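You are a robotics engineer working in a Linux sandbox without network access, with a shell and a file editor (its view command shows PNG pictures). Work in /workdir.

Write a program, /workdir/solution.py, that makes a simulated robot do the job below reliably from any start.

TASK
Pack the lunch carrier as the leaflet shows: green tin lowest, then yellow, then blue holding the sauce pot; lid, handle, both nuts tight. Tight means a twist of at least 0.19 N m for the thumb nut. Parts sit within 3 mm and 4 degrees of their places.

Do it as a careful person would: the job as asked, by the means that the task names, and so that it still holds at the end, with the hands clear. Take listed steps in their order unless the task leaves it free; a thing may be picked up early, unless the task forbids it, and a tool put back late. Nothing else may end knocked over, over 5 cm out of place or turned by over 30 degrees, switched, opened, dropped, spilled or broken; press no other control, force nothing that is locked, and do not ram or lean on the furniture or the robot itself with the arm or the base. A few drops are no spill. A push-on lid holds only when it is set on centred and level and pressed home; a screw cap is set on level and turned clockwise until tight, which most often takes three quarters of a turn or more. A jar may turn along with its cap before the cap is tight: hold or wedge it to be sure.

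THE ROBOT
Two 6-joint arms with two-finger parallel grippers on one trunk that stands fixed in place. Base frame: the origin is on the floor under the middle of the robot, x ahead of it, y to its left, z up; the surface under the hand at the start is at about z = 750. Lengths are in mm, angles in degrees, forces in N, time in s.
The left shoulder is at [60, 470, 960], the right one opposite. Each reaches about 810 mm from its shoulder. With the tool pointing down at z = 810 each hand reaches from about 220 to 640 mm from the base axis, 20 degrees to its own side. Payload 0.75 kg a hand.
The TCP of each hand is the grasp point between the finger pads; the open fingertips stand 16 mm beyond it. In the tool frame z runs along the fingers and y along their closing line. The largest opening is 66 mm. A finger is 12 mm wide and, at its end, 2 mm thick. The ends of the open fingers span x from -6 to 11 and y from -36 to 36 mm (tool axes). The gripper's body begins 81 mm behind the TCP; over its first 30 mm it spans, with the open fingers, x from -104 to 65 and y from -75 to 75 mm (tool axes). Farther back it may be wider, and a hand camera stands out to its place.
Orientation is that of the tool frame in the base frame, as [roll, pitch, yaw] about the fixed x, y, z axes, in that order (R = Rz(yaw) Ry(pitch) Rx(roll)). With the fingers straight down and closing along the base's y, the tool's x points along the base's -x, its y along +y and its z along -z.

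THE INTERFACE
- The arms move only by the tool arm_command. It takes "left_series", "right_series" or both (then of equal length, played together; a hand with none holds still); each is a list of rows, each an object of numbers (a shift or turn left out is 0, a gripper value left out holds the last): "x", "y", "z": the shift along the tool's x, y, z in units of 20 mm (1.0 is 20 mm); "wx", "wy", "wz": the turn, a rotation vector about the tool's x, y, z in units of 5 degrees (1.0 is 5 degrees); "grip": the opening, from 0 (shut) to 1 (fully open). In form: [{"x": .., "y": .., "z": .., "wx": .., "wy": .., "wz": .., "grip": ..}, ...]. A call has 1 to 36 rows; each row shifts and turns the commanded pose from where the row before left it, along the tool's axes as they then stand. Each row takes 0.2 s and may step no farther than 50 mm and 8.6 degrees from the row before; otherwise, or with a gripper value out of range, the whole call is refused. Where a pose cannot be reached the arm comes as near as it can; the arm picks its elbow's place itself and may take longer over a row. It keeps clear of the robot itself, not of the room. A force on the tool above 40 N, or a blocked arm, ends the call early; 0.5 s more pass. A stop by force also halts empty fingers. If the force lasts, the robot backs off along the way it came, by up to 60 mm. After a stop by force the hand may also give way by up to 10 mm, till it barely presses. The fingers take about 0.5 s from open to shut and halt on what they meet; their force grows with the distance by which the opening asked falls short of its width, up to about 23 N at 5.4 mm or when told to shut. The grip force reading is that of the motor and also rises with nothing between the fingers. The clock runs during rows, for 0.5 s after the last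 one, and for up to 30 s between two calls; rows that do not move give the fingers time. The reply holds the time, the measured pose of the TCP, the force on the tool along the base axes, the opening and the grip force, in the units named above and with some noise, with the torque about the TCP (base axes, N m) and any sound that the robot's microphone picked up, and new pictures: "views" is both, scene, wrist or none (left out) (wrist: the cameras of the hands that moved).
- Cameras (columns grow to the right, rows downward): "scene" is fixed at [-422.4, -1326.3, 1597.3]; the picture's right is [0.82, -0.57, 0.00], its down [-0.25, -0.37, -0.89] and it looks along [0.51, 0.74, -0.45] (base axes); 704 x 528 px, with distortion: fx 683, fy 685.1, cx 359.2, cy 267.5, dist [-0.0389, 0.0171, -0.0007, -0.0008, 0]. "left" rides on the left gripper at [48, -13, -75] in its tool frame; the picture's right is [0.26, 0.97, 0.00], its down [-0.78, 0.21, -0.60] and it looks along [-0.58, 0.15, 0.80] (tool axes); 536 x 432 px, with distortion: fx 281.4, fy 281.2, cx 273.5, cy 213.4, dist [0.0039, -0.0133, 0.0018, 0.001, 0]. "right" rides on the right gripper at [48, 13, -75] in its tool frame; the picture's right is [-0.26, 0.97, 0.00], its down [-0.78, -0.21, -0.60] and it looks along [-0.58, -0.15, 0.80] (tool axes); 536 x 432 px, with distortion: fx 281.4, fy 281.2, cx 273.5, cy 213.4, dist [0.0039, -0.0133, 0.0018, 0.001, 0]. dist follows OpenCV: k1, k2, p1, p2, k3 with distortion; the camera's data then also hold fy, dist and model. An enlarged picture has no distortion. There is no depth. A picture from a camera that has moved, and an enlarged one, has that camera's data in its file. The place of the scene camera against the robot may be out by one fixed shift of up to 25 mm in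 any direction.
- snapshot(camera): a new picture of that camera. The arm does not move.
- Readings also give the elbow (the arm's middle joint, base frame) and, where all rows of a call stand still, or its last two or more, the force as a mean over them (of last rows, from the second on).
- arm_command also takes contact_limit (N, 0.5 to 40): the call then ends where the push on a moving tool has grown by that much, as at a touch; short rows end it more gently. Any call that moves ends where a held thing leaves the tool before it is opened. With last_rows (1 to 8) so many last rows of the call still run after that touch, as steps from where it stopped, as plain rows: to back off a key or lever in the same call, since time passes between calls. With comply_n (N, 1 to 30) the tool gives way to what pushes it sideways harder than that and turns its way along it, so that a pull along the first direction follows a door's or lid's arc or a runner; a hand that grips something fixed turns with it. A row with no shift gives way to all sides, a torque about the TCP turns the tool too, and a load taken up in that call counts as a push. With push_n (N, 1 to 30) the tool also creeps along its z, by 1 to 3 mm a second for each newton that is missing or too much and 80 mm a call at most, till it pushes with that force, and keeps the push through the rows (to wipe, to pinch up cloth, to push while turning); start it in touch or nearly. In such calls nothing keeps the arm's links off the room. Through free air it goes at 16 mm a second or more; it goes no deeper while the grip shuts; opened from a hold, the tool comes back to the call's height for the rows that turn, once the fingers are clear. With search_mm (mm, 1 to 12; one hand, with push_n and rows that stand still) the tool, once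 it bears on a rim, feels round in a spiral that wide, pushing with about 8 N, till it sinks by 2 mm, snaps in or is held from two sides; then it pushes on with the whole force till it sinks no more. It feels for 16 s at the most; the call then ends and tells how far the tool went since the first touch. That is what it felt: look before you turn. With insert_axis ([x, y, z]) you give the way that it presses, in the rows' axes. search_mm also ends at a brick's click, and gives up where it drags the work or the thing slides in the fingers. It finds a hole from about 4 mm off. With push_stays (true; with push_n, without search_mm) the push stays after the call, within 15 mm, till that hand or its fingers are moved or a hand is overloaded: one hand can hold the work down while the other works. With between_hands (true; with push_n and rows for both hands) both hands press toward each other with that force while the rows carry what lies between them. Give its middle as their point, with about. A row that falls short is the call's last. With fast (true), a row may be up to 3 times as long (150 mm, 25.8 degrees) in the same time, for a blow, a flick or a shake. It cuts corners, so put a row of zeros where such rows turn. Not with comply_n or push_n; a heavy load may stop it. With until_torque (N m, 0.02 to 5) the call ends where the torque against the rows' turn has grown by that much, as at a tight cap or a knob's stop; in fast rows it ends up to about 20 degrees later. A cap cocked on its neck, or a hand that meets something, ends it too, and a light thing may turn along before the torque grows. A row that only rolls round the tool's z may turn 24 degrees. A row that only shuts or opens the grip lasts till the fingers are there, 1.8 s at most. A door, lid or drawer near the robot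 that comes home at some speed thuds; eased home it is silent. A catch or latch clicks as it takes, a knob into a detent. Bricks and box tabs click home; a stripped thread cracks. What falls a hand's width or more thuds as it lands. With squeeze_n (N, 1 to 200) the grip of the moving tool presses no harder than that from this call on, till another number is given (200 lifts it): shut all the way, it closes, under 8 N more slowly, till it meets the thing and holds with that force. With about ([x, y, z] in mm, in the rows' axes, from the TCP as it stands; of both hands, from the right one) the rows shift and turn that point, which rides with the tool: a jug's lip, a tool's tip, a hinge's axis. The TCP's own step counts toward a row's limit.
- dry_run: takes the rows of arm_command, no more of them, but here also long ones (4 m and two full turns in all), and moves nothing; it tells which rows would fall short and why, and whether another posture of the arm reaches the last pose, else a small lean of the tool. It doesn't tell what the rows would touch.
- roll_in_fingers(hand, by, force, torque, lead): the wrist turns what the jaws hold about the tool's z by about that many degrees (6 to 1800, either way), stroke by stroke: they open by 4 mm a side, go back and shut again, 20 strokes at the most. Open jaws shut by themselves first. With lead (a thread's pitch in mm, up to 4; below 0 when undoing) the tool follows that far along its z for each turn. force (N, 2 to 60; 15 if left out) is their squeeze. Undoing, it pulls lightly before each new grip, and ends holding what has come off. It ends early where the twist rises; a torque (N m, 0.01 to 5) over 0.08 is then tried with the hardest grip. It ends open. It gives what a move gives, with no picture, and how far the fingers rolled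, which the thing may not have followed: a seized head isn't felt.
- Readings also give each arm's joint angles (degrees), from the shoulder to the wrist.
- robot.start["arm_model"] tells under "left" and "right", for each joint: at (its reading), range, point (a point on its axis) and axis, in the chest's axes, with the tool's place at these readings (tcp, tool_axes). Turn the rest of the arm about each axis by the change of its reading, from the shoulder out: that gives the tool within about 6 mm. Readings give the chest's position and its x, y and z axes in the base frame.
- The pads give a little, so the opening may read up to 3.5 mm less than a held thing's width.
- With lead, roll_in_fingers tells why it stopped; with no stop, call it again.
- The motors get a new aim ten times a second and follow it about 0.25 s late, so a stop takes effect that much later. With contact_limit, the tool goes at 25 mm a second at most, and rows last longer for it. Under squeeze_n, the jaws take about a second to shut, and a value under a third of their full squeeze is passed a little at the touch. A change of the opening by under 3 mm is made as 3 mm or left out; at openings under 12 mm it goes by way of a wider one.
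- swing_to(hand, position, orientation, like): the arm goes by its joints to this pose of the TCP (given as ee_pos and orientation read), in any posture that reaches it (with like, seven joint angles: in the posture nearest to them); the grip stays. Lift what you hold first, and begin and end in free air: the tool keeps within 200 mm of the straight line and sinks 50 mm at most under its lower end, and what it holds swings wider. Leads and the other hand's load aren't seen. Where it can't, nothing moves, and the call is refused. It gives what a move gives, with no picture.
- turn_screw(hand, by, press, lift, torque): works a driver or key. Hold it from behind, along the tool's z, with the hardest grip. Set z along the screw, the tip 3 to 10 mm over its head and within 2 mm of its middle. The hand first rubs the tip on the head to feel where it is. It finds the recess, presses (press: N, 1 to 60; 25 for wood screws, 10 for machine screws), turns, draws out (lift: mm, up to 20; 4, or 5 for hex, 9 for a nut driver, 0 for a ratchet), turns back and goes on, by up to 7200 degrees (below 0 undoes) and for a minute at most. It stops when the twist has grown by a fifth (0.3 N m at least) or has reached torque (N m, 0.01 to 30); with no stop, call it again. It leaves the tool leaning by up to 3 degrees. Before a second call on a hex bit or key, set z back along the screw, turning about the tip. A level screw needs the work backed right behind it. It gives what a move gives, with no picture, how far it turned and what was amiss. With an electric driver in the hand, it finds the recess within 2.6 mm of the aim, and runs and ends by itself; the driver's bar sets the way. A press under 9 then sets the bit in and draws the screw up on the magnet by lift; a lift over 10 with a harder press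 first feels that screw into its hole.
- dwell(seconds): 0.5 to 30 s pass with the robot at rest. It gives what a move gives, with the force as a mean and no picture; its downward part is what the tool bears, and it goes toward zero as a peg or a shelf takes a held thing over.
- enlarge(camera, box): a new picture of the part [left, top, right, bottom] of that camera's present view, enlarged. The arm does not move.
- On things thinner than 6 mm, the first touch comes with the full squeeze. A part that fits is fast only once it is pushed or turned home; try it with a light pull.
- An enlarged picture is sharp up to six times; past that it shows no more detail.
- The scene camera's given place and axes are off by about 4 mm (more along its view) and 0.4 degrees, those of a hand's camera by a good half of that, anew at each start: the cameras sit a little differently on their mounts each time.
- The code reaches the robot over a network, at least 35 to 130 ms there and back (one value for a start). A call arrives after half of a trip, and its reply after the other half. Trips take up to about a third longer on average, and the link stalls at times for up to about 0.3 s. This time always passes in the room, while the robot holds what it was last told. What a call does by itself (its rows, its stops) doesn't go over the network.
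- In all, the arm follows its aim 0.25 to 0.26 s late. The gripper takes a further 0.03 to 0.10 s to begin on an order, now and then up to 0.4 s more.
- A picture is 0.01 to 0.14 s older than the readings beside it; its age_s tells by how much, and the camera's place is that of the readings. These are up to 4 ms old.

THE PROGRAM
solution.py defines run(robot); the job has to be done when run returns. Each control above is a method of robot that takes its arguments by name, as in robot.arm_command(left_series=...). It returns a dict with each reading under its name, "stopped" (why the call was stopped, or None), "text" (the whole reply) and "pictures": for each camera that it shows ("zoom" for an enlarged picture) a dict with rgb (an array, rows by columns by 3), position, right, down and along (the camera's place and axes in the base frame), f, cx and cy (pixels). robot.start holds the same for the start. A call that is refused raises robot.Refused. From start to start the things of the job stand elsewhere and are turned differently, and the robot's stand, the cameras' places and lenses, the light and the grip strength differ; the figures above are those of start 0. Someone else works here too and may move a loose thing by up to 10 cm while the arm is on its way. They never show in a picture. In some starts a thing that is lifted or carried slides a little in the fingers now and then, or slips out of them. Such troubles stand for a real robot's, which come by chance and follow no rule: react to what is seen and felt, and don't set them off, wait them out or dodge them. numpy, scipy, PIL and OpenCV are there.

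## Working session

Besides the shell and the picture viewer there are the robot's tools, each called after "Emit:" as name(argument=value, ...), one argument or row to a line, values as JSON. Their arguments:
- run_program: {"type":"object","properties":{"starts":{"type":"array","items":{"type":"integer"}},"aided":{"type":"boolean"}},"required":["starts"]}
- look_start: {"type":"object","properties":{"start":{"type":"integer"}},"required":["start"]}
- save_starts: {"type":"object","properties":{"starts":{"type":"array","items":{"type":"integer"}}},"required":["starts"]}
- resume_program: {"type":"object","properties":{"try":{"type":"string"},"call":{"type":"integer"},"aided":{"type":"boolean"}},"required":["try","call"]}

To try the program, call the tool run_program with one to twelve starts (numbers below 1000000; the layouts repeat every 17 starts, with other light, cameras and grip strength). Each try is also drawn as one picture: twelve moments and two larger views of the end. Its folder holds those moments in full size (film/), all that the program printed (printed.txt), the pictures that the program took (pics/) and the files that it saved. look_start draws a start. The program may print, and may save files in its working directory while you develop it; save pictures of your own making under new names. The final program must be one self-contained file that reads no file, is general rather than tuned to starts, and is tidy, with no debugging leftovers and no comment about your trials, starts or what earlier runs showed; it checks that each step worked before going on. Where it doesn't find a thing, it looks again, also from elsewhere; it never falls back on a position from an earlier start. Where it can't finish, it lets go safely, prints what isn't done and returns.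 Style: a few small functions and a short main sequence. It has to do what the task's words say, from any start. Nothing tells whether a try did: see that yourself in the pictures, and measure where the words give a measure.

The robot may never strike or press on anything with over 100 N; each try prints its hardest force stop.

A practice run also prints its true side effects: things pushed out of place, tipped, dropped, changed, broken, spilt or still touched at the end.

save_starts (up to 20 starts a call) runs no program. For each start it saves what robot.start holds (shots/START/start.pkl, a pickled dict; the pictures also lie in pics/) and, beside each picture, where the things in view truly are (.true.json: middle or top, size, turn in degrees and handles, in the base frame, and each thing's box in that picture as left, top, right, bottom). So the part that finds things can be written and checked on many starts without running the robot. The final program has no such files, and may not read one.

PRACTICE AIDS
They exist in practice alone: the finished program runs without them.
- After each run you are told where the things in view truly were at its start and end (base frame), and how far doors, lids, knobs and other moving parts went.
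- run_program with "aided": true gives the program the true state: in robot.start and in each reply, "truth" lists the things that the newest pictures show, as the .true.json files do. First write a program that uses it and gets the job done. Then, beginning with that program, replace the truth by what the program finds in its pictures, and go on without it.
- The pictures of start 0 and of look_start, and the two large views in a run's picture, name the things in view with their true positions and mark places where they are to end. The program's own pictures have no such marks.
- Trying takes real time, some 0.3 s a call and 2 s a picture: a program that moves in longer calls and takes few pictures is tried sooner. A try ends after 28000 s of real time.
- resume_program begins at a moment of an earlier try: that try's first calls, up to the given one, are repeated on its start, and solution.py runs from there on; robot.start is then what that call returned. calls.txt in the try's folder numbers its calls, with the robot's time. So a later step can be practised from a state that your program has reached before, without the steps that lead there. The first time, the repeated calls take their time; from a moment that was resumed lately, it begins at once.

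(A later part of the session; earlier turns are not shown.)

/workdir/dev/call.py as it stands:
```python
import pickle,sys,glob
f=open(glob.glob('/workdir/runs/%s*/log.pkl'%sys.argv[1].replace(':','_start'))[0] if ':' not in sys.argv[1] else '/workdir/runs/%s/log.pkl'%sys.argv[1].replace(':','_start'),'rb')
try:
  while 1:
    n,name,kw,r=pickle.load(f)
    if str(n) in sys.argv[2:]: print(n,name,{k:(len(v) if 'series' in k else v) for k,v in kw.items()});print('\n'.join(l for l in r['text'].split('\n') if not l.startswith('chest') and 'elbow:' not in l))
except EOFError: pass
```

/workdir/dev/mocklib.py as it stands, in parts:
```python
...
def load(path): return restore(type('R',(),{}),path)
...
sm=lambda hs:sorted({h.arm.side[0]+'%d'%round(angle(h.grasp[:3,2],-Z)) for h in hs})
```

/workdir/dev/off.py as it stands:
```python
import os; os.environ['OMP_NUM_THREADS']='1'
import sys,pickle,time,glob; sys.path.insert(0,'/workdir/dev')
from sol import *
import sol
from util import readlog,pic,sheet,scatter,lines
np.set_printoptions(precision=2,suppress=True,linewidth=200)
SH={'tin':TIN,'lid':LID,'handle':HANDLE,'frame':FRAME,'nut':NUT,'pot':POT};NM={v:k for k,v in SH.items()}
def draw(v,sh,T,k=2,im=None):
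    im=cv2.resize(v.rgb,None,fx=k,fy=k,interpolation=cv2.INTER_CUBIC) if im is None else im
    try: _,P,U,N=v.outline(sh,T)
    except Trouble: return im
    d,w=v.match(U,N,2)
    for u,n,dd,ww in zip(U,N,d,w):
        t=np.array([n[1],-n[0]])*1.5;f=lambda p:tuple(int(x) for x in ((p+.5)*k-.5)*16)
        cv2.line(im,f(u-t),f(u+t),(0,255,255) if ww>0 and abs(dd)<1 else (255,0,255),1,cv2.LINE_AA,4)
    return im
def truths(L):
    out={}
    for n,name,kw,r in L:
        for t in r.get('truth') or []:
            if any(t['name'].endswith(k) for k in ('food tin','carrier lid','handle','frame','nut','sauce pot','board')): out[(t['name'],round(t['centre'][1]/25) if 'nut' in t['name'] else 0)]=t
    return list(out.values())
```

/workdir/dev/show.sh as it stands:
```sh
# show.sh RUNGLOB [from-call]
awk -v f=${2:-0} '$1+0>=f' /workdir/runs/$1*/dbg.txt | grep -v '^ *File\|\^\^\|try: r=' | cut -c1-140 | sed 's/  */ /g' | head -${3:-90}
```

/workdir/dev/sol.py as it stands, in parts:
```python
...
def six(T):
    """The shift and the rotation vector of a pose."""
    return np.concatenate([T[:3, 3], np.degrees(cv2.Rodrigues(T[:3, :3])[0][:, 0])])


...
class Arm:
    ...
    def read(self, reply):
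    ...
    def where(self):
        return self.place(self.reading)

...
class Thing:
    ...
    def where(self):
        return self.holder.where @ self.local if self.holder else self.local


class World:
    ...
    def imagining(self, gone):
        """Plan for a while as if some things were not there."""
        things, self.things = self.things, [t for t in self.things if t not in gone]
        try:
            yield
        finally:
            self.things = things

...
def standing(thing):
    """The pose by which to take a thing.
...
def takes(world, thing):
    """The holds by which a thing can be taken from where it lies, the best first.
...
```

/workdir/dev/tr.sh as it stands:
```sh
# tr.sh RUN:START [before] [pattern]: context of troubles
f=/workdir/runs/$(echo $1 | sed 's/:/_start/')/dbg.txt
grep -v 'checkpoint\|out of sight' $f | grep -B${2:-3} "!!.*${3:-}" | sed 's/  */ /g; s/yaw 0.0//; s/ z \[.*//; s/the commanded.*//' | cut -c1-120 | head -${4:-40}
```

```bash
cd /workdir && cat > tmp/drift.py <<'EOF'
import sys; sys.path.insert(0,'/workdir/dev')
import pickle,glob,re,numpy as np
for d in sorted(glob.glob('runs/039_*')+glob.glob('runs/04[34]_*')):
    row=[]
    for n,tag in re.findall(r'^ *(\d+) +\d+ == checkpoint (start_nut|run_down|fit_part nut|tighten|END)',open(d+'/dbg.txt').read(),re.M):
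        S=pickle.load(open(f'{d}/cp_{n}.pkl','rb'));T=S['things'][0][0]
        if T is None: continue
        yaw=np.degrees(np.arctan2(T[1,0],T[0,0]))%180
        if not row: y0=yaw;row.append('%d,%d,%d'%(T[0,3],T[1,3],yaw))
        else: row.append('%s%+.0f'%(tag[0],yaw-y0))
    print(d[5:8],d[14:],' '.join(row))
EOF
python tmp/drift.py; cat > tmp/x122.py <<'EOF'
import sys; sys.path.insert(0,'/workdir/dev')
from mocklib import *
w=load('runs/044_start122/cp_642.pkl');p=w.parts[7]
print(six(p.where()).round(),p.where()[:3,2].round(2),six(standing(p)).round(),p.flat)
t=takes(w,p);print(sm(t),len(t))
with w.imagining(w.things[:8]): t=takes(w,p);print(sm(t),len(t))
EOF
python tmp/x122.py; sh dev/show.sh 044_start122 600 45 | cut -c1-130
```

```text
039 100 415,-5,94 s-0 r+0 f+1 f+1 s+1 r+2 t+1 t-1 t-1 E-0
039 86 430,-6,91 s+0 r-0 f+2 s+2 r-0 t-4 t-5 E-4
039 88 370,14,89 s+0 r-0 f+1 f+1 s+1 r+1 t-2 t-2 E-1
039 89 469,-157,111 s-0 r-0 f-1 f-0 s-0 r-1 t-3 t-4 E-4
039 90 316,47,77 s+0 r-0 f-6 f-6 s-6 r-6 t-9 t-9 E-11
039 91 468,-185,108 f+0 s+0 r-0 f+0 f+0 s+0 f+0 f+0 f+0 s+0 r+0 t-3 t-5 E-4
039 92 423,-3,89 s-0 r-0 f+2 f+1 s+1 r-0 t-1 t-3 E-2
039 93 436,-115,103 s+0 r+1 f+0 f+0 s+0 r+0 t-3 t-3 E-3
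039 94 373,-16,94 f+0 s+0 r+0 f-4 f-5 s-5 r-5 t-5 t-6 E-6
039 96 381,29,74 s-0 r-0 f-1 s-1 r-1 t-1 t-2 E+1
039 97 425,115,69 s-0 r+0 f+2 s+2 r+2 t-2 t-3 t-10 t-10 t-10 t-10 t-11 E-10
039 98 378,-20,95 s+0 r+0 f-0 f+0 s+0 r+1 t-4 t-5 E-3
043 101 439,2,83 s+0 r-0 f+1 f+1 s+0 r+1 t+1 t+3 t+1 E-0
043 102 415,-6,92 s-0 r-0 f-1 f-1 f-1 f-1 f-1 f-1 f-1 f-1 f-1 E-1
043 103 434,-125,104 s+0 r+0 f-1 s-1 r-3 t-6 t-5 E-5
043 104 434,2,92 f-0 s-0 r-0 f+0 s+0 r-1 t+1 t+0 E-0
043 105 371,12,91 s+0 r-0 f-1 f-2 s-2 r-2 t-3 t-3 E-3
043 106 469,-151,107 s+0 r+0 f-3 f-4 s-4 r-4 t-4 t-4 t-4 E-5
043 107 296,52,83 s+0 r+0 f-3 f-3 s-3 r-3 t-7 t-7 E-7
043 108 475,-184,105 s-0 r+0 f+1 f+1 s+1 r-2 t-3 t-4 t-4 E-4
043 109 417,-4,85 s+0 r-0 f-5 f-5 s-5 r-5 t-6 t-8 t-6 E-7
043 110 435,-114,103 s+0 r+0 f-2 f-2 s-2 r-2 t-5 t-6 E-7
043 111 373,-18,95 f-0 s-0 r-0 f+0 f+0 s+0 r-2 t-4 t-5 t-4 E-5
043 112 389,-2,88 s-0 r-0 f-1 f-1 f-1 s-1 r-1 t-0 t+0 E+0
044 113 378,22,74 s+0 r+0 f-1 s-1 r-2 t-3 t-2 E-2
044 114 425,121,70 s+0 r+0 f+3 s+3 r+4 t+1 t+0 E+0
044 115 374,-22,98 s+0 r+0 f+1 f+1 s+1 r+1 t+1 t-1 E-0
044 116 431,14,75 s+0 r+0 f-5 f-5 f-5 f-5 f-5 f-5 f-5 f-5 E-5
044 117 416,-4,93 s+0 r+0 f-1 f-1 s-1 r-2 t-2 t-4 E-5
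044 118 422,-2,91 s+0 r-0 f+1 f+0 s+0 r+1 t-3 t-3 E-4
044 119 415,-8,96 s-0 r-0 f-2 s-2 r-4 t-9 t-9 E-10
044 120 530,-38,88
044 121 425,0,89 f+0 s+0 r+0 f+2 s+2 r-0 t-7 t-8 E-8
044 122 370,15,91 s-0 r-0 f+0 f+0 f+0 f+0 f+0 f+0 f+0 f+0 E+0
044 123 468,-156,112 s-0 r-0 f+1 f+1 s+1 r-1 t-0 t-1 t-2 E-2
044 124 321,51,78 s-0 r-0 f-3 f-3 f-3 s-3 r-3 t-4 t-6 E-6
[284. -56. 765.  67.  62.  -4.] [ 0.65 -0.76 -0.01] [284. -57. 761.  45.  41.  -4.] False
[] 0
['r15', 'r30', 'r44'] 15
 601 1234 saw lid r 0.75/60 n 2 [376.4 14.8 878.4] err [ 1.4 -1.3 -0.6] yaw 0.1 tilt 0.1/0 z [879.0, 899.0]
 601 1234 == checkpoint fit_part nut cpu 137 unknowns 1002
 604 1240 saw nut r 0.86/102 n 5 flat [ 401.6 -100.5 758. ] err [ 1.6 -1.5 0. ] yaw 0.0 tilt 0.0/0 z [758.0, 772.0]
 605 1240 saw lid r 0.74/94 n 3 [376.2 14.2 878.4] err [ 1.2 -1.8 -0.6] yaw 0.4 tilt 0.2/0 z [879.0, 899.0]
 605 1240 PICK nut right lean 30 [ 2. -6. 16.] -> [275. -49. 758. 0. 0. 1.]
 607 1244 realign r 1 [ 0.3 0.1 -6.5] [-0. -0.4 1.9 0.1 -1.3 0.1]
 609 1251 saw nut r 0.84/67 n 6 flat [ 401.7 -100.4 758.1] err [ 1.7 -1.4 0.1] yaw 0.0 tilt 0.0/0 z [758.0, 772.0]
 612 1256 trimmed in 1 [0.3 0.5 0.6] w 35.0
 615 1261 held 24.8
 619 1270 let go 24.5
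 622 1274 saw nut r 0.83/84 n 1 flat [275.9 -47.9 758. ] err [ 1.9 -1.9 0. ] yaw 0.0 tilt 0.0/0 z [758.0, 772.0]
 622 1274 == checkpoint fit_part nut cpu 141 unknowns 1038
 622 1274 PICK nut left lean 0 [ 1. 3. 19.] -> [374. 82. 907. 0. 0. 32.]
 628 1290 saw nut l 0.88/102 n 2 flat [275.6 -47.8 758. ] err [ 1.6 -1.8 0. ] yaw 0.0 tilt 0.0/0 z [758.0, 772.0]
 631 1295 trimmed in 1 [-0.4 1. -0.9] w 34.5
 634 1300 !! send the left arm stopped: stopped in row 6 (left hand): the held thing left the tool; the commanded pose is now the 
 634 1300 == checkpoint RECOVER the left arm stopped: stopped in row 6 (left hand): the held thing left the tool; the commanded po
 638 1312 SCAN right [347. -46. 758.]
 642 1317 saw nut r 0.76/135 n 1 [283.6 -56. 764.6] err [ 0.1 -0.3 -6.5] yaw 0.0 tilt 90.6/90 z [754.0, 789.0]
 642 1317 == checkpoint fit_part nut cpu 143 unknowns 1062
 642 1317 !! fit_part no way to bring the nut to the frame
 642 1317 == checkpoint RECOVER no way to bring the nut to the frame cpu 144 unknowns 1062
 644 1323 saw nut r 0.55/191 n 2 [284.9 -57.4 768.8] err [ 1.4 -1.7 -2.3] yaw 0.0 tilt 90.6/90 z [754.0, 789.0]
 645 1323 saw lid r 0.92/79 n 4 [376. 14.5 878.3] err [ 1. -1.6 -0.7] yaw 0.3 tilt 0.2/0 z [879.0, 899.0]
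 645 1323 == checkpoint fit_part nut cpu 145 unknowns 1068
 645 1323 !! fit_part no way to bring the nut to the frame
 645 1323 == checkpoint RECOVER no way to bring the nut to the frame cpu 146 unknowns 1068
 647 1328 saw nut r 0.57/191 n 3 [285.3 -57.7 769.4] err [ 1.8 -2.1 -1.7] yaw 0.0 tilt 90.3/90 z [754.0, 789.0]
 648 1328 saw lid r 0.85/77 n 5 [376. 14.7 878.3] err [ 1. -1.4 -0.7] yaw 0.3 tilt 0.2/0 z [879.0, 899.0]
 648 1328 == checkpoint fit_part nut cpu 147 unknowns 1074
 648 1328 !! fit_part no way to bring the nut to the frame
 648 1328 == checkpoint RECOVER no way to bring the nut to the frame cpu 148 unknowns 1074
 650 1332 no fit NUT [285. -58. 770.] 0.44/189
 651 1332 saw lid r 0.91/90 n 6 [376. 14.7 878.3] err [ 1. -1.3 -0.7] yaw 0.4 tilt 0.1/0 z [879.0, 899.0]
 653 1335 saw nut r 0.55/186 n 4 [285.2 -57.8 769.4] err [ 1.8 -2.1 -1.7] yaw 0.0 tilt 90.1/90 z [754.0, 789.0]
 653 1335 == checkpoint fit_part nut cpu 149 unknowns 1086
 653 1335 !! fit_part no way to bring the nut to the frame
 653 1335 == checkpoint RECOVER no way to bring the nut to the frame cpu 150 unknowns 1086
 655 1339 saw nut r 0.56/190 n 5 [285.2 -57.8 769.3] err [ 1.8 -2.1 -1.7] yaw 0.0 tilt 90.0/90 z [754.0, 789.0]
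 656 1339 saw lid r 0.94/86 n 7 [375.9 14.7 878.3] err [ 0.9 -1.3 -0.7] yaw 0.3 tilt 0.2/0 z [879.0, 899.0]
 656 1339 == checkpoint fit_part nut cpu 151 unknowns 1092
 656 1339 !! fit_part no way to bring the nut to the frame
 656 1339 == checkpoint RECOVER no way to bring the nut to the frame cpu 152 unknowns 1092
 658 1343 no fit NUT [285. -58. 769.] 0.43/186
 659 1343 saw lid r 0.95/85 n 8 [375.9 14.8 878.4] err [ 0.9 -1.3 -0.6] yaw 0.3 tilt 0.1/0 z [879.0, 899.0]
```

```bash
cd /workdir && sh dev/tr.sh 044:114 7 'held up' 24; sh dev/tr.sh 044:123 8 'missed' 12; grep -v "out of sight" runs/044_start115/dbg.txt | grep -B4 -A48 "!!.*lost the green" | sed 's/  */ /g; s/ z \[.*//; s/yaw 0.0 //' | cut -c1-110; sh dev/tr.sh 044:122 6 'no place to look' 10
```

```text
 305 647 saw frame r 0.74/237 n 1 flat [422.1 121.4 758. ] err [-2.9 1.4 0. ] yaw -0.7 tilt 0.0/0
 306 647 saw green tin r 0.81/247 n 1 [423. 120.3 765.3] err [-3. 1.3 0.6] yaw -0.2 tilt 0.2/0
 308 656 saw frame r 0.64/211 n 2 flat [422.5 121.3 758. ] err [-2.5 1.3 0. ] yaw -0.0 tilt 0.0/0
 309 656 saw green tin r 0.87/239 n 2 [423.3 120.3 765.3] err [-2.7 1.3 0.6] yaw 0.2 tilt 0.1/0
 309 656 off_seat green tin [1.5 1. 0.1]
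 310 662 PICK yellow tin left lean 30 [-24. 45. 43.] -> [422. 121. 802. 0. 0. 70.]
 315 677 realign l 1 [-1. 1.7 -5.1] [ 0. 0.2 0.5 -0. -0.1 0. ]
 315 677 !! follow the left hand is held up
 317 681 !! follow the left hand is held up
 837 1717 saw nut r 0.92/102 n 1 [444.1 -96.6 907.1] err [-2.9 0.4 0.1]  tilt 0.0/0
 838 1719 trimmed in 1 [-1.3 -1.2 -1.4] w 35.0
 838 1719 stroke 1860 0.21
 841 1730 roll r q6 154 [447.4 -96.5 914.4] w 25.1 F [-2.5, -3.5, 1.6] Mz 0.14
 844 1740 roll r q6 -155 [ 460.8 -115.3 915. ] w 31.7 F [0.5, -13.6, 0.9] Mz -0.14
 845 1740 no fit NUT [444. -97. 907.] 0.32/59
 853 1757 trimmed in 8 [-1.6 1. 1. ] w 35.2
 853 1757 stroke 2170 0.21
 854 1758 !! stroke the fingers have missed the nut
 185 384 saw frame r 0.73/342 n 1 flat [372.1 -21.5 758. ] err [ 2.1 0.5 -0. ] tilt 0.0/0
 185 384 == checkpoint fit_part green tin cpu 80 unknowns 342
 185 384 PICK green tin left lean 0 [16. 48. 43.] -> [372. -22. 764. -0. -0. 98.]
 191 397 no fit TIN [436. 136. 758.] 0.20/64
 191 397 !! pick lost the green tin
 191 397 == checkpoint RECOVER lost the green tin cpu 80 unknowns 348
 192 400 SCAN left [396. 136. 758.]
 196 407 saw frame l 0.78/333 n 2 flat [371.9 -21.6 758. ] err [ 1.9 0.4 -0. ] yaw -0.1 tilt 0.0/0
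 198 407 no fit TIN [370. 4. 758.] 0.28/192
 198 407 SCAN left [396. 70. 758.]
 201 412 saw handle l 0.90/204 n 3 flat [325.7 110.9 758. ] err [ 0.7 -0.1 -0.3] yaw -0.2 tilt 0.0/0
 203 412 no fit TIN [370. 2. 758.] 0.27/280
 203 412 SCAN left [396. 280. 758.]
 206 418 saw blue tin l 0.87/279 n 6 flat [401.3 323.1 758. ] err [0.3 1.1 0.3] yaw 0.3 tilt 0.0/0
 208 418 no fit TIN [372. 26. 758.] 0.35/248
 210 428 SCAN right [ 396. -170. 758.]
 213 432 saw yellow tin r 0.85/234 n 7 flat [ 352.6 -235.2 758. ] err [ 2.6 -0.2 0.3] yaw 0.2 tilt 0.0/0
 214 432 no fit TIN [372. -46. 758.] 0.29/288
 214 432 SCAN right [ 396. -380. 758.]
 217 438 saw lid r 0.81/221 n 6 flat [ 465.2 -429.2 758. ] err [ 3.2 -0.2 -0. ] yaw -0.0 tilt 0.0/0
 219 442 SCAN left [396. 136. 758.]
 222 447 saw frame l 0.77/337 n 3 flat [371.8 -21.6 758. ] err [ 1.8 0.4 -0. ] yaw -0.1 tilt 0.0/0
 224 447 no fit TIN [372. 8. 758.] 0.32/220
 224 447 SCAN left [396. 70. 758.]
 227 453 saw handle l 0.79/200 n 4 flat [325.7 111. 758. ] err [ 0.7 0. -0.3] yaw -0.2 tilt 0.0/0
 229 453 no fit TIN [368. -6. 758.] 0.27/245
 229 453 SCAN left [396. 280. 758.]
 232 459 saw blue tin l 0.82/233 n 7 flat [401.2 323.2 758. ] err [0.3 1.2 0.3] yaw 0.3 tilt 0.0/0
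 234 459 no fit TIN [374. 14. 758.] 0.28/286
 236 466 SCAN right [ 396. -170. 758.]
 239 471 saw yellow tin r 0.75/230 n 8 flat [ 352.5 -235.1 758. ] err [ 2.5 -0.1 0.3] yaw 0.2 tilt 0.0/0
 239 471 SCAN right [ 396. -380. 758.]
 242 476 saw yellow tin r 0.86/288 n 9 flat [ 352.5 -235.1 758. ] err [ 2.5 -0.1 0.3] yaw 0.2 tilt 0.0/0
 243 476 no fit TIN [378. -80. 758.] 0.32/266
 245 482 SCAN left [396. 136. 758.]
 248 488 saw handle l 0.93/204 n 5 flat [325.7 111.1 758. ] err [ 0.7 0.1 -0.3] yaw -0.2 tilt 0.1/0
 250 488 no fit TIN [370. 8. 758.] 0.33/280
 250 488 SCAN left [396. 70. 758.]
 253 494 saw handle l 0.75/191 n 6 flat [325.7 111.1 758. ] err [ 0.7 0.1 -0.3] yaw -0.2 tilt 0.1/0
 255 494 no fit TIN [364. -10. 758.] 0.30/246
 255 494 SCAN left [396. 280. 758.]
 258 501 saw blue tin l 0.94/232 n 8 flat [401.4 323.2 758. ] err [0.4 1.2 0.3] yaw 0.3 tilt 0.0/0
 260 501 no fit TIN [372. 14. 758.] 0.30/273
 262 510 SCAN right [ 396. -170. 758.]
 265 514 saw yellow tin r 0.95/230 n 10 flat [ 352.5 -235.2 758. ] err [ 2.5 -0.2 0.3] yaw 0.2 tilt 0.0/0
 266 514 no fit TIN [370. -42. 758.] 0.33/291
 266 514 SCAN right [ 396. -380. 758.]
 269 520 saw yellow tin r 0.82/293 n 11 flat [ 352.5 -235.1 758. ] err [ 2.5 -0.1 0.3] yaw 0.2 tilt 0.0/0
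 270 520 no fit TIN [366. -72. 758.] 0.34/277
 270 520 !! search cannot find: green tin
 270 520 == checkpoint RECOVER cannot find: green tin cpu 100 unknowns 438
 270 520 SCAN right [396. -50. 758.]
 273 526 saw frame r 0.50/355 n 4 flat [371.6 -21.7 758. ] err [ 1.6 0.3 -0. ] yaw -0.1 tilt 0.0/0
 123 296 PICK green tin left lean 0 [-3. 51. 43.] -> [370. 17. 764. -0. -0. 91.]
 127 306 saw green tin l 0.73/165 n 8 flat [384.7 234. 757.9] err [-0.3 -1. 0.2] yaw 0.5 tilt 0.0/0
 129 310 trimmed in 0 [-0.5 -0.2 0.8] w 23.2
 132 314 held 3.2
 138 332 saw frame r 0.63/341 n 1 flat [369. 16.5 758. ] err [ 1. -1.5 0. ] yaw -0.2 tilt 0.0/0
 139 332 saw green tin r 0.75/231 n 1 [368.2 17.8 921.7] err [ 2.4 -1.2 -1. ] yaw 0.8 tilt 0.5/1
 139 332 !! face the right hand finds no place to look from
```

```bash
cd /workdir && grep -v "out of sight" runs/044_start115/dbg.txt | grep -A22 "!!.*cannot find" | sed 's/  */ /g; s/ z \[.*//; s/yaw 0.0 //' | cut -c1-110; awk '$1>=309 && $1<=322' runs/044_start114/mov.txt | sed 's/  */ /g' | cut -c1-200; for n in 313 314 315 316 317; do python dev/call.py 044:114 $n | grep -i "left_\(ee\|joint\|contact\)\|stop\|reach" | cut -c1-200; done; cat dev/fits.py
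```

```text
 270 520 !! search cannot find: green tin
 270 520 == checkpoint RECOVER cannot find: green tin cpu 100 unknowns 438
 270 520 SCAN right [396. -50. 758.]
 273 526 saw frame r 0.50/355 n 4 flat [371.6 -21.7 758. ] err [ 1.6 0.3 -0. ] yaw -0.1 tilt 0.0/0
 274 526 saw green tin r 0.89/290 n 1 flat [438.6 178.9 758. ] err [1.6 0.9 0.3] yaw 0.4 tilt 0.0/0
 275 526 no fit TIN [374. -40. 758.] 0.31/292
 276 526 saw yellow tin r 0.82/165 n 1 flat [ 352.6 -235.2 758. ] err [ 2.6 -0.2 0.3] yaw 0.6 tilt 0.0/0
 276 526 SCAN right [ 396. -170. 758.]
 279 532 saw yellow tin r 0.87/231 n 2 flat [ 352.5 -235.1 758. ] err [ 2.5 -0.1 0.3] yaw 0.4 tilt 0.0/0
 280 532 no fit TIN [372. -44. 758.] 0.30/285
 282 538 SCAN left [396. 70. 758.]
 285 542 saw green tin l 0.88/233 n 2 flat [438.4 179.2 758. ] err [1.4 1.2 0.3] yaw 0.5 tilt 0.0/0
 286 542 no fit TIN [378. 4. 758.] 0.25/258
 288 549 SCAN right [ 396. -380. 758.]
 291 554 saw lid r 0.81/220 n 7 flat [ 465.3 -429.2 758. ] err [ 3.3 -0.2 -0. ] tilt 0.0/0
 292 554 no fit TIN [372. -74. 758.] 0.28/276
 294 562 SCAN left [396. 280. 758.]
 297 566 saw handle l 0.95/201 n 7 flat [325.7 111.2 758. ] err [ 0.6 0.2 -0.3] yaw -0.2 tilt 0.1/0
 298 566 saw blue tin l 0.82/267 n 1 flat [401.5 322.9 758. ] err [0.5 0.9 0.3] yaw 0.4 tilt 0.0/0
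 302 574 saw lid r 0.86/225 n 8 flat [ 465.2 -429.2 758. ] err [ 3.2 -0.2 -0. ] yaw -0.0 tilt 0.0/0
 303 574 saw nut r 0.87/102 n 3 flat [ 352.1 -341.2 758. ] err [ 3.1 -0.2 -0. ] tilt 0.0/0
 304 574 saw nut r 0.70/102 n 3 flat [ 449.6 -275.9 758. ] err [2.6 0.1 0. ] tilt 0.0/0
 305 574 saw yellow tin r 0.77/304 n 3 flat [ 352.5 -235.2 758. ] err [ 2.5 -0.2 0.3] yaw 0.3 tilt 0.0/0
310 l 21 goal [ 46.3 20.3 79.8 -0. 78.7 -72.7] miss [-0.06 0.05 0.07 0.13 -0.2 -0.09] bias [-0.08 -1.32 -0.41 0.13 0.07 0.07] way [ 1 -1 -1 1 1 1] tcp [ 0.3 -0.3 -0.7]
311 r 28 goal [ 5 -12 100 0 75 0] miss [ 0.43 -0.77 0.26 -0.13 0.41 0.44] bias [-0.36 -0.53 -0.51 0.04 -0.22 -0.33] way [-1 -1 -1 -1 1 -1] tcp [-4.1 1.9 2.7]
318 l 10 goal [59.8 54.8 37. 0.1 62.9 -1.7] miss [-0.03 2.14 0. -0.07 0.35 -0.03] bias [ 0.03 -2.14 -0. 0.07 -0.35 0.03] way [ 0 -1 -1 0 1 0] tcp [ -1.6 4. -25.2]
319 l 24 goal [ 5 -12 100 0 75 0] miss [-0.14 -1.27 0.15 0.39 -0.28 -0.33] bias [ 0.17 -0.87 -0.15 -0.32 -0.08 0.36] way [-1 -1 1 0 1 1] tcp [-2.4 -0.3 7.1]
321 r 13 goal [-1.4 15. 92.9 63.6 77.3 61.7] miss [-0.37 0.45 -0.18 -0.53 -0.05 -0.19] bias [ 0.01 -0.98 -0.33 0.56 -0.17 -0.14] way [-1 1 -1 1 1 1] tcp [ 2. -3.7 -4.1]
left_ee_pos: [377.8, 136.4, 971.3]
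left_contact_force: [3.1, -2.8, -0.5]
left_joint angles: [46.3, 20.1, 0.0, 79.6, 0.1, 78.7, -72.8]
left_ee_pos: [396.9, -109.9, 824.3]
left_contact_force: [6.2, -12.1, -2.2]
left_joint angles: [59.8, 57.5, 0.0, 46.0, 0.1, 48.5, -1.7]
left_ee_pos: [395.9, -108.2, 819.2]
left_contact_force: [-0.7, 1.5, 1.5]
left_joint angles: [59.8, 57.9, 0.0, 46.2, 0.1, 48.5, -1.7]
left_ee_pos: [394.2, -104.3, 843.6]
left_contact_force: [-0.2, -0.1, -3.4]
left_joint angles: [59.8, 56.8, 0.0, 42.9, 0.1, 55.1, -1.7]
left_ee_pos: [393.3, -103.5, 839.1]
left_contact_force: [0.4, -0.8, 1.7]
left_joint angles: [59.8, 57.1, 0.0, 42.9, 0.1, 55.2, -1.7]
# contact sheet of fit pictures: fits.py RUN n n RUN n...   (film frames with f-prefix)
import sys,glob,cv2; sys.path.insert(0,'/workdir/dev')
from util import sheet
fs=[]
for n in sys.argv[1:]:
    if ':' in n: d=glob.glob('/workdir/runs/'+n.replace(':','_start'))[0];continue
    fs+=sorted(glob.glob(f'{d}/film/*'))[int(n[1:]):][:1] if n[0]=='f' else glob.glob(f'{d}/fits/{int(n):04d}*') or glob.glob(f'{d}/pics/{int(n):03d}*png')
c=2 if len(fs) in (2,4) else 4 if len(fs)>6 else min(3,len(fs))
sheet([cv2.imread(f)[...,::-1] for f in fs],'/workdir/tmp/s.png',c,500 if len(fs)<3 else 400 if len(fs)<7 else 320,[f.split('/')[-1] for f in fs])
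```

```bash
cd /workdir; wc -l src/*.py; cat src/a_*.py src/b_*.py src/c_*.py
```

```text
  176 src/a_geometry.py
   96 src/b_parts.py
   65 src/c_belief.py
  201 src/d_arm.py
  178 src/e_vision.py
  197 src/f_world.py
  126 src/g_looking.py
  204 src/h_finding.py
  189 src/i_planning.py
  123 src/j_handling.py
  368 src/k_job.py
  122 src/l_main.py
 2045 total
"""Pack the lunch carrier: three tins, the sauce pot, the lid, the handle and two nuts.

The hand cameras find each part by fitting its edges.  The same sightings tell how far the
arms truly are from their readings.  One hand sets a part on while the other one watches.
Lengths are in mm, angles in degrees, and poses are 4 x 4 matrices.
"""
from collections import namedtuple
from contextlib import contextmanager, suppress
from functools import cached_property, lru_cache
from itertools import accumulate, combinations, islice, product, takewhile

import cv2
import numpy as np
from numpy.linalg import inv, norm
from scipy.linalg import cho_factor, cho_solve, eigvalsh
from scipy.spatial import ConvexHull


class Trouble(Exception):
    """A step did not work."""


def attempts(action, items):
    """The results of an action for those of the items with which it works."""
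    for item in items:
        with suppress(Trouble):
            yield action(item)


# ------------------------------------------------------------------------------ geometry

X, Y, Z = np.eye(3)


def pose(shift=(0, 0, 0), turn=(0, 0, 0)):
    T = np.eye(4)
    T[:3, :3] = cv2.Rodrigues(np.radians(turn, dtype=float))[0]
    T[:3, 3] = shift
    return T


def six(T):
    """The shift and the rotation vector of a pose."""
    return np.concatenate([T[:3, 3], np.degrees(cv2.Rodrigues(T[:3, :3])[0][:, 0])])


def nudged(T, step):
    return T @ pose(step[:3], step[3:])


def raised(T, height):
    return pose(height * Z) @ T


def apply(T, points):
    return np.asarray(points) @ T[:3, :3].T + T[:3, 3]


def unit(v):
    return v / (norm(v, axis=-1, keepdims=True) + 1e-12)


def angle(a, b):
    return np.degrees(np.arccos(np.clip(unit(a) @ unit(b), -1, 1)))


def swung(T, a, b, pivot):
    """The pose turned about a pivot by the shortest turn that takes direction a to b."""
    return pose(pivot, unit(np.cross(a, b)) * angle(a, b)) @ pose(-pivot) @ T


def righted(shape, T, most=180):
    """The pose turned about the shape's middle until it is upright, by so many degrees at most."""
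    middle, up = apply(T, shape.middle), T[:3, 2]
    return pose(middle, unit(np.cross(up, Z)) * min(most, angle(up, Z))) @ pose(-middle) @ T


def ring(radius, z, x=0, count=24):
    a = np.arange(count) * 2 * np.pi / count
    return np.c_[x + radius * np.cos(a), radius * np.sin(a), np.full(count, float(z))]


class Shape:
    """Convex solids, which hide and block, and the edges and round wires seen in a picture."""

    def __init__(self):
        self.solids = []
        self.skin = np.zeros((0, 3))
        self.wires = np.zeros((0, 7))  # point, direction, radius signed by the side it shows

    def solid(self, corners):
        self.solids.append(np.unique(ConvexHull(corners).equations.round(4), axis=0))

    def lump(self, corners):
        """A solid that is only to be avoided, not looked for."""
        corners = np.array(list(corners), float)
        self.solid(corners)
        far = [(a + b) / 2 for a, b in combinations(corners, 2) if norm(a - b) > 60]
        self.skin = np.unique([*self.skin, *corners, *far], axis=0)
        return self

    def wire(self, points, directions, radius):
        """A round wire, or an edge if it has no radius.  Below zero, only one side of it shows."""
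        for side in {abs(radius), -radius}:
            self.wires = np.r_[self.wires, np.c_[points, directions, [side] * len(points)]]
        if radius < 7:
            around = np.resize([X, Y, -X, -Y, Z], points.shape)
            self.skin = np.r_[self.skin, points + radius * around]
        return self

    def circle(self, radius, z, x=0, thick=0):
        points = ring(radius, z, x, 72 if radius > 10 else 36 if radius > 6 else 12)
        return self.wire(points, np.cross(Z, points - x * X) / radius, thick)

    def line(self, a, b, thick=0):
        a, b = np.array([a, b], float)
        count = int(norm(b - a) / (1.2 if 6 < thick < 20 else 4) + 1)
        points = a + np.outer((np.arange(count) + 0.5) / count, b - a)
        return self.wire(points, [unit(b - a)] * count, thick)

    def drum(self, radius, z0, z1, x=0):
        self.solid(np.r_[ring(radius, z0, x), ring(radius, z1, x)])
        return self.line((x, 0, z0), (x, 0, z1), radius)

    def slab(self, outline, z0, z1, closed=True):
        low, high = (np.c_[outline, [z] * len(outline)] for z in (z0, z1))
        self.solid(np.r_[low, high])
        for i in range(len(outline)):
            self.line(low[i], high[i])
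            if closed or i:
                self.line(low[i - 1], low[i]).line(high[i - 1], high[i])
        return self

    def edges(self, eye):
        """Points on the edges and on the outlines of the wires, and their directions."""
        point, direction, radius = self.wires[:, :3], self.wires[:, 3:6], self.wires[:, 6:]
        across = np.cross(direction, eye - point)
        near = np.minimum(abs(radius) / (norm(across, axis=1, keepdims=True) + 1e-9), 1)
        across = unit(across)
        out = near * abs(radius) * np.cross(across, direction)
        out += np.sqrt(1 - near ** 2) * radius * across
        return point + out * (near < 0.85), direction

    def hides(self, points, eye, grow):
        """Which points lie behind the solids, these being grown by a margin."""
        hidden = np.zeros(len(points), bool)
        for planes in self.solids:
            b = planes[:, :3] @ eye[:, None] + planes[:, 3:] - grow
            a = planes[:, :3] @ points.T + planes[:, 3:] - grow
            maybe = ~((a > 0) & (b > 0)).any(0)
            if b.max() > 0 and maybe.any():
                a = a[:, maybe]
                cut = a / (a - b + 1e-12)
                hidden[maybe] |= np.where(a > 0, cut, 0).max(0) < np.where(b > 0, cut, 1).min(0)
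        return hidden

    @cached_property
    def middle(self):
        return (self.skin.min(0) + self.skin.max(0)) / 2

    @cached_property
    def size(self):
        return norm(self.skin - self.middle, axis=1).max()

    @property
    def small(self):
        """The small parts are round, and the large ones have a lug at each end."""
        return self.size < 50

    def gap(self, T, cloud, limit=40):
        """About how far the solids, at pose T, are from a cloud of points; at most the limit."""
        near = cloud[norm(cloud - apply(T, self.middle), axis=1) < self.size + limit]
        near = apply(inv(T), near).T
        return min((p[:, :3] @ near + p[:, 3:]).max(0).min(initial=limit) for p in self.solids)


# ----------------------------------------------------------------------------- the parts

TABLE_TOP, BOARD_TOP = 750, 758
BOARD_HALF = np.array([107.5, 430])
ROD_X, ROD_TOP = 68, 162


def laid(shape, T):
    """The pose set upright on the board."""
    T = righted(shape, T)
    return raised(T, BOARD_TOP - T[2, 3])


def oblong(x0, x1, half, corner=0):
    end = [(x1 - corner, -half), (x1, corner - half), (x1, half - corner), (x1 - corner, half)]
    return np.array([(x0, -half), *(end if corner else end[1:3]), (x0, half)])


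def tin_shape():
    shape = Shape().drum(51.8, 4.5, 40).circle(51.8, 4.5).circle(52.1, 40.1).circle(49.8, 42.7)
    shape.circle(52, 42.63, thick=-0.1).solid(np.r_[ring(52.9, 42.2), ring(52.9, 42.85)])
    for end in (1, -1):
        shape.slab(end * oblong(50, 78.9, 11, 4.45), 25.5, 35.2, closed=False)
        shape.circle(4.05, 35.2, end * ROD_X)
    return shape


def lid_shape():
    shape = Shape().drum(51.9, 5.2, 8.7).circle(51.9, 5.2).circle(51.9, 8.7)
    shape.skin = np.vstack([shape.skin, *(ring(radius, 8.7) for radius in (10, 25, 40))])
    for end in (1, -1):
        shape.slab(end * oblong(51, 78.9, 11, 4.45), 6, 20).circle(4.05, 20, end * ROD_X)
    return shape


def handle_shape():
    shape = Shape().slab(oblong(-78.9, 78.9, 9.8), 0.5, 8).line((-18, 0, 39.5), (18, 0, 39.5), 5.9)
    shape.solid([(x, y, z + 39.5) for x in (-32, 32) for y, z, _ in ring(5.9, 0)])
    for end in (1, -1):
        shape.circle(3.8, 8, end * ROD_X).drum(5.9, 8, 30, end * 29)
    return shape


def frame_shape():
    shape = Shape().drum(55.8, 0.5, 5.6).circle(55.8, 0.5).circle(55.8, 5.6)
    for end in (1, -1):
        shape.slab(end * oblong(54, 77.4, 10.9), 0.5, 5.5, closed=False)
        shape.drum(3, 6, ROD_TOP - 1, end * ROD_X).circle(2, ROD_TOP, end * ROD_X)
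    return shape


def nut_shape():
    shape = Shape().drum(13, 3.7, 13.5).circle(12.3, 14).circle(12.3, 3.7).circle(3.4, 14)
    return shape.drum(7, 0, 3.7).circle(7, 0).circle(3.4, 0)


def pot_shape():
    shape = Shape().drum(18, 16, 22.5).circle(17.9, 23).circle(18, 16)
    return shape.drum(16.7, 1, 16).circle(16.4, 0.5)


def board_shape():
    shape = Shape()
    corners = np.c_[oblong(-BOARD_HALF[0], *BOARD_HALF), np.zeros(4)]
    for i in range(4):
        shape.line(corners[i - 1], corners[i])
    return shape


@lru_cache(None)
def hand_shape(opening):
    """Fingers, their rail, the wrist, the camera and the bracket opposite it."""
    shape = Shape()
    for side in (1, -1):
        tip, root = side * (opening / 2 + np.array([[0, 2], [0, 23]]))
        shape.lump([*product((-3.5, 8.5), tip, [16]), *product((-23, 29), root, [-52])])
        shape.lump(product((-23, 31), root, (-55, -81)))
    shape.lump(product((-22, 30), (-75, 75), (-81, -112)))
    shape.lump(product((-36, 36), (-32, 32), (-112, -235)))
    shape.lump(product((38, 62), (-26, 26), (-68, -96)))
    return shape.lump(product((-108, -36), (-24, 24), (-96, -148)))


def forearm_shape():
    shape = Shape()
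    for z in (-40, 70, 180):
        shape.lump(product((-40, 40), (-40, 40), (z, z + 110)))
    return shape


TIN, LID, HANDLE, FRAME = tin_shape(), lid_shape(), handle_shape(), frame_shape()
NUT, POT, BOARD, FOREARM = nut_shape(), pot_shape(), board_shape(), forearm_shape()
GRIP_WIDTH = {TIN: 2.8, LID: 21.5, HANDLE: 11.5, FRAME: 5.5, NUT: 26, POT: 36}
HOLE_FOOT = {TIN: 25.5, LID: 6, HANDLE: 0.5, NUT: 0, POT: 0}  # where a part meets its base


# ------------------------------------------------------------------------ what is known


class Guess:
    """A pose that depends on some of the unknowns; calling it gives its best value now."""

    def __init__(self, value, index=()):
        self.value, self.index = value, np.array(index, int)

    def __call__(self):
        return self.value()

    def __matmul__(self, other):
        return Guess(lambda: self() @ other(), np.union1d(self.index, other.index))


class Belief:
    """Robust least squares over the errors of the arms and the poses of the things."""

    def __init__(self):
        self.x, self.sigma, self.facts = np.zeros(0), np.zeros(0), []

    def unknowns(self, sigma):
        self.x, self.sigma = np.r_[self.x, np.zeros(len(sigma))], np.r_[self.sigma, sigma]
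        return np.arange(len(self.x) - len(sigma), len(self.x))

    def near(self, T, doubt):
        """A new unknown pose, about that far from the given one in shift and turn."""
        index = self.unknowns(doubt)
        return Guess(lambda: nudged(T, self.x[index]), index)

    def slopes(self, misfit, index):
        base, columns = misfit(), []
        for i in index:
            self.x[i] += 0.01
            columns.append((misfit() - base) / 0.01)
            self.x[i] -= 0.01
        return np.array(columns).T

    def equations(self):
        matrix, pull = np.diag(self.sigma ** -2), self.x / self.sigma ** 2
        for misfit, index, slopes in self.facts:
            error = misfit()
            weight = 1 / (1 + error @ error / 30)
            matrix[np.ix_(index, index)] += weight * slopes.T @ slopes
            pull[index] += weight * slopes.T @ error
        return cho_factor(matrix), pull

    def accept(self, misfit, index, surprise=40):
        """Take in a fact, given by its misfit in standard errors, unless it is too surprising."""
        slopes = np.zeros((len(misfit()), len(self.x)))
        slopes[:, index] = self.slopes(misfit, index)
        spread = slopes @ cho_solve(self.equations()[0], slopes.T) + np.eye(len(slopes))
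        if misfit() @ inv(spread) @ misfit() > surprise:
            return False
        self.facts.append([misfit, index, slopes[:, index]])
        for _ in range(12):
            step = cho_solve(*self.equations())
            self.x -= step
            if abs(step).max() < 0.05:
                break
            self.facts[-1][2] = self.slopes(misfit, index)
        return True
```

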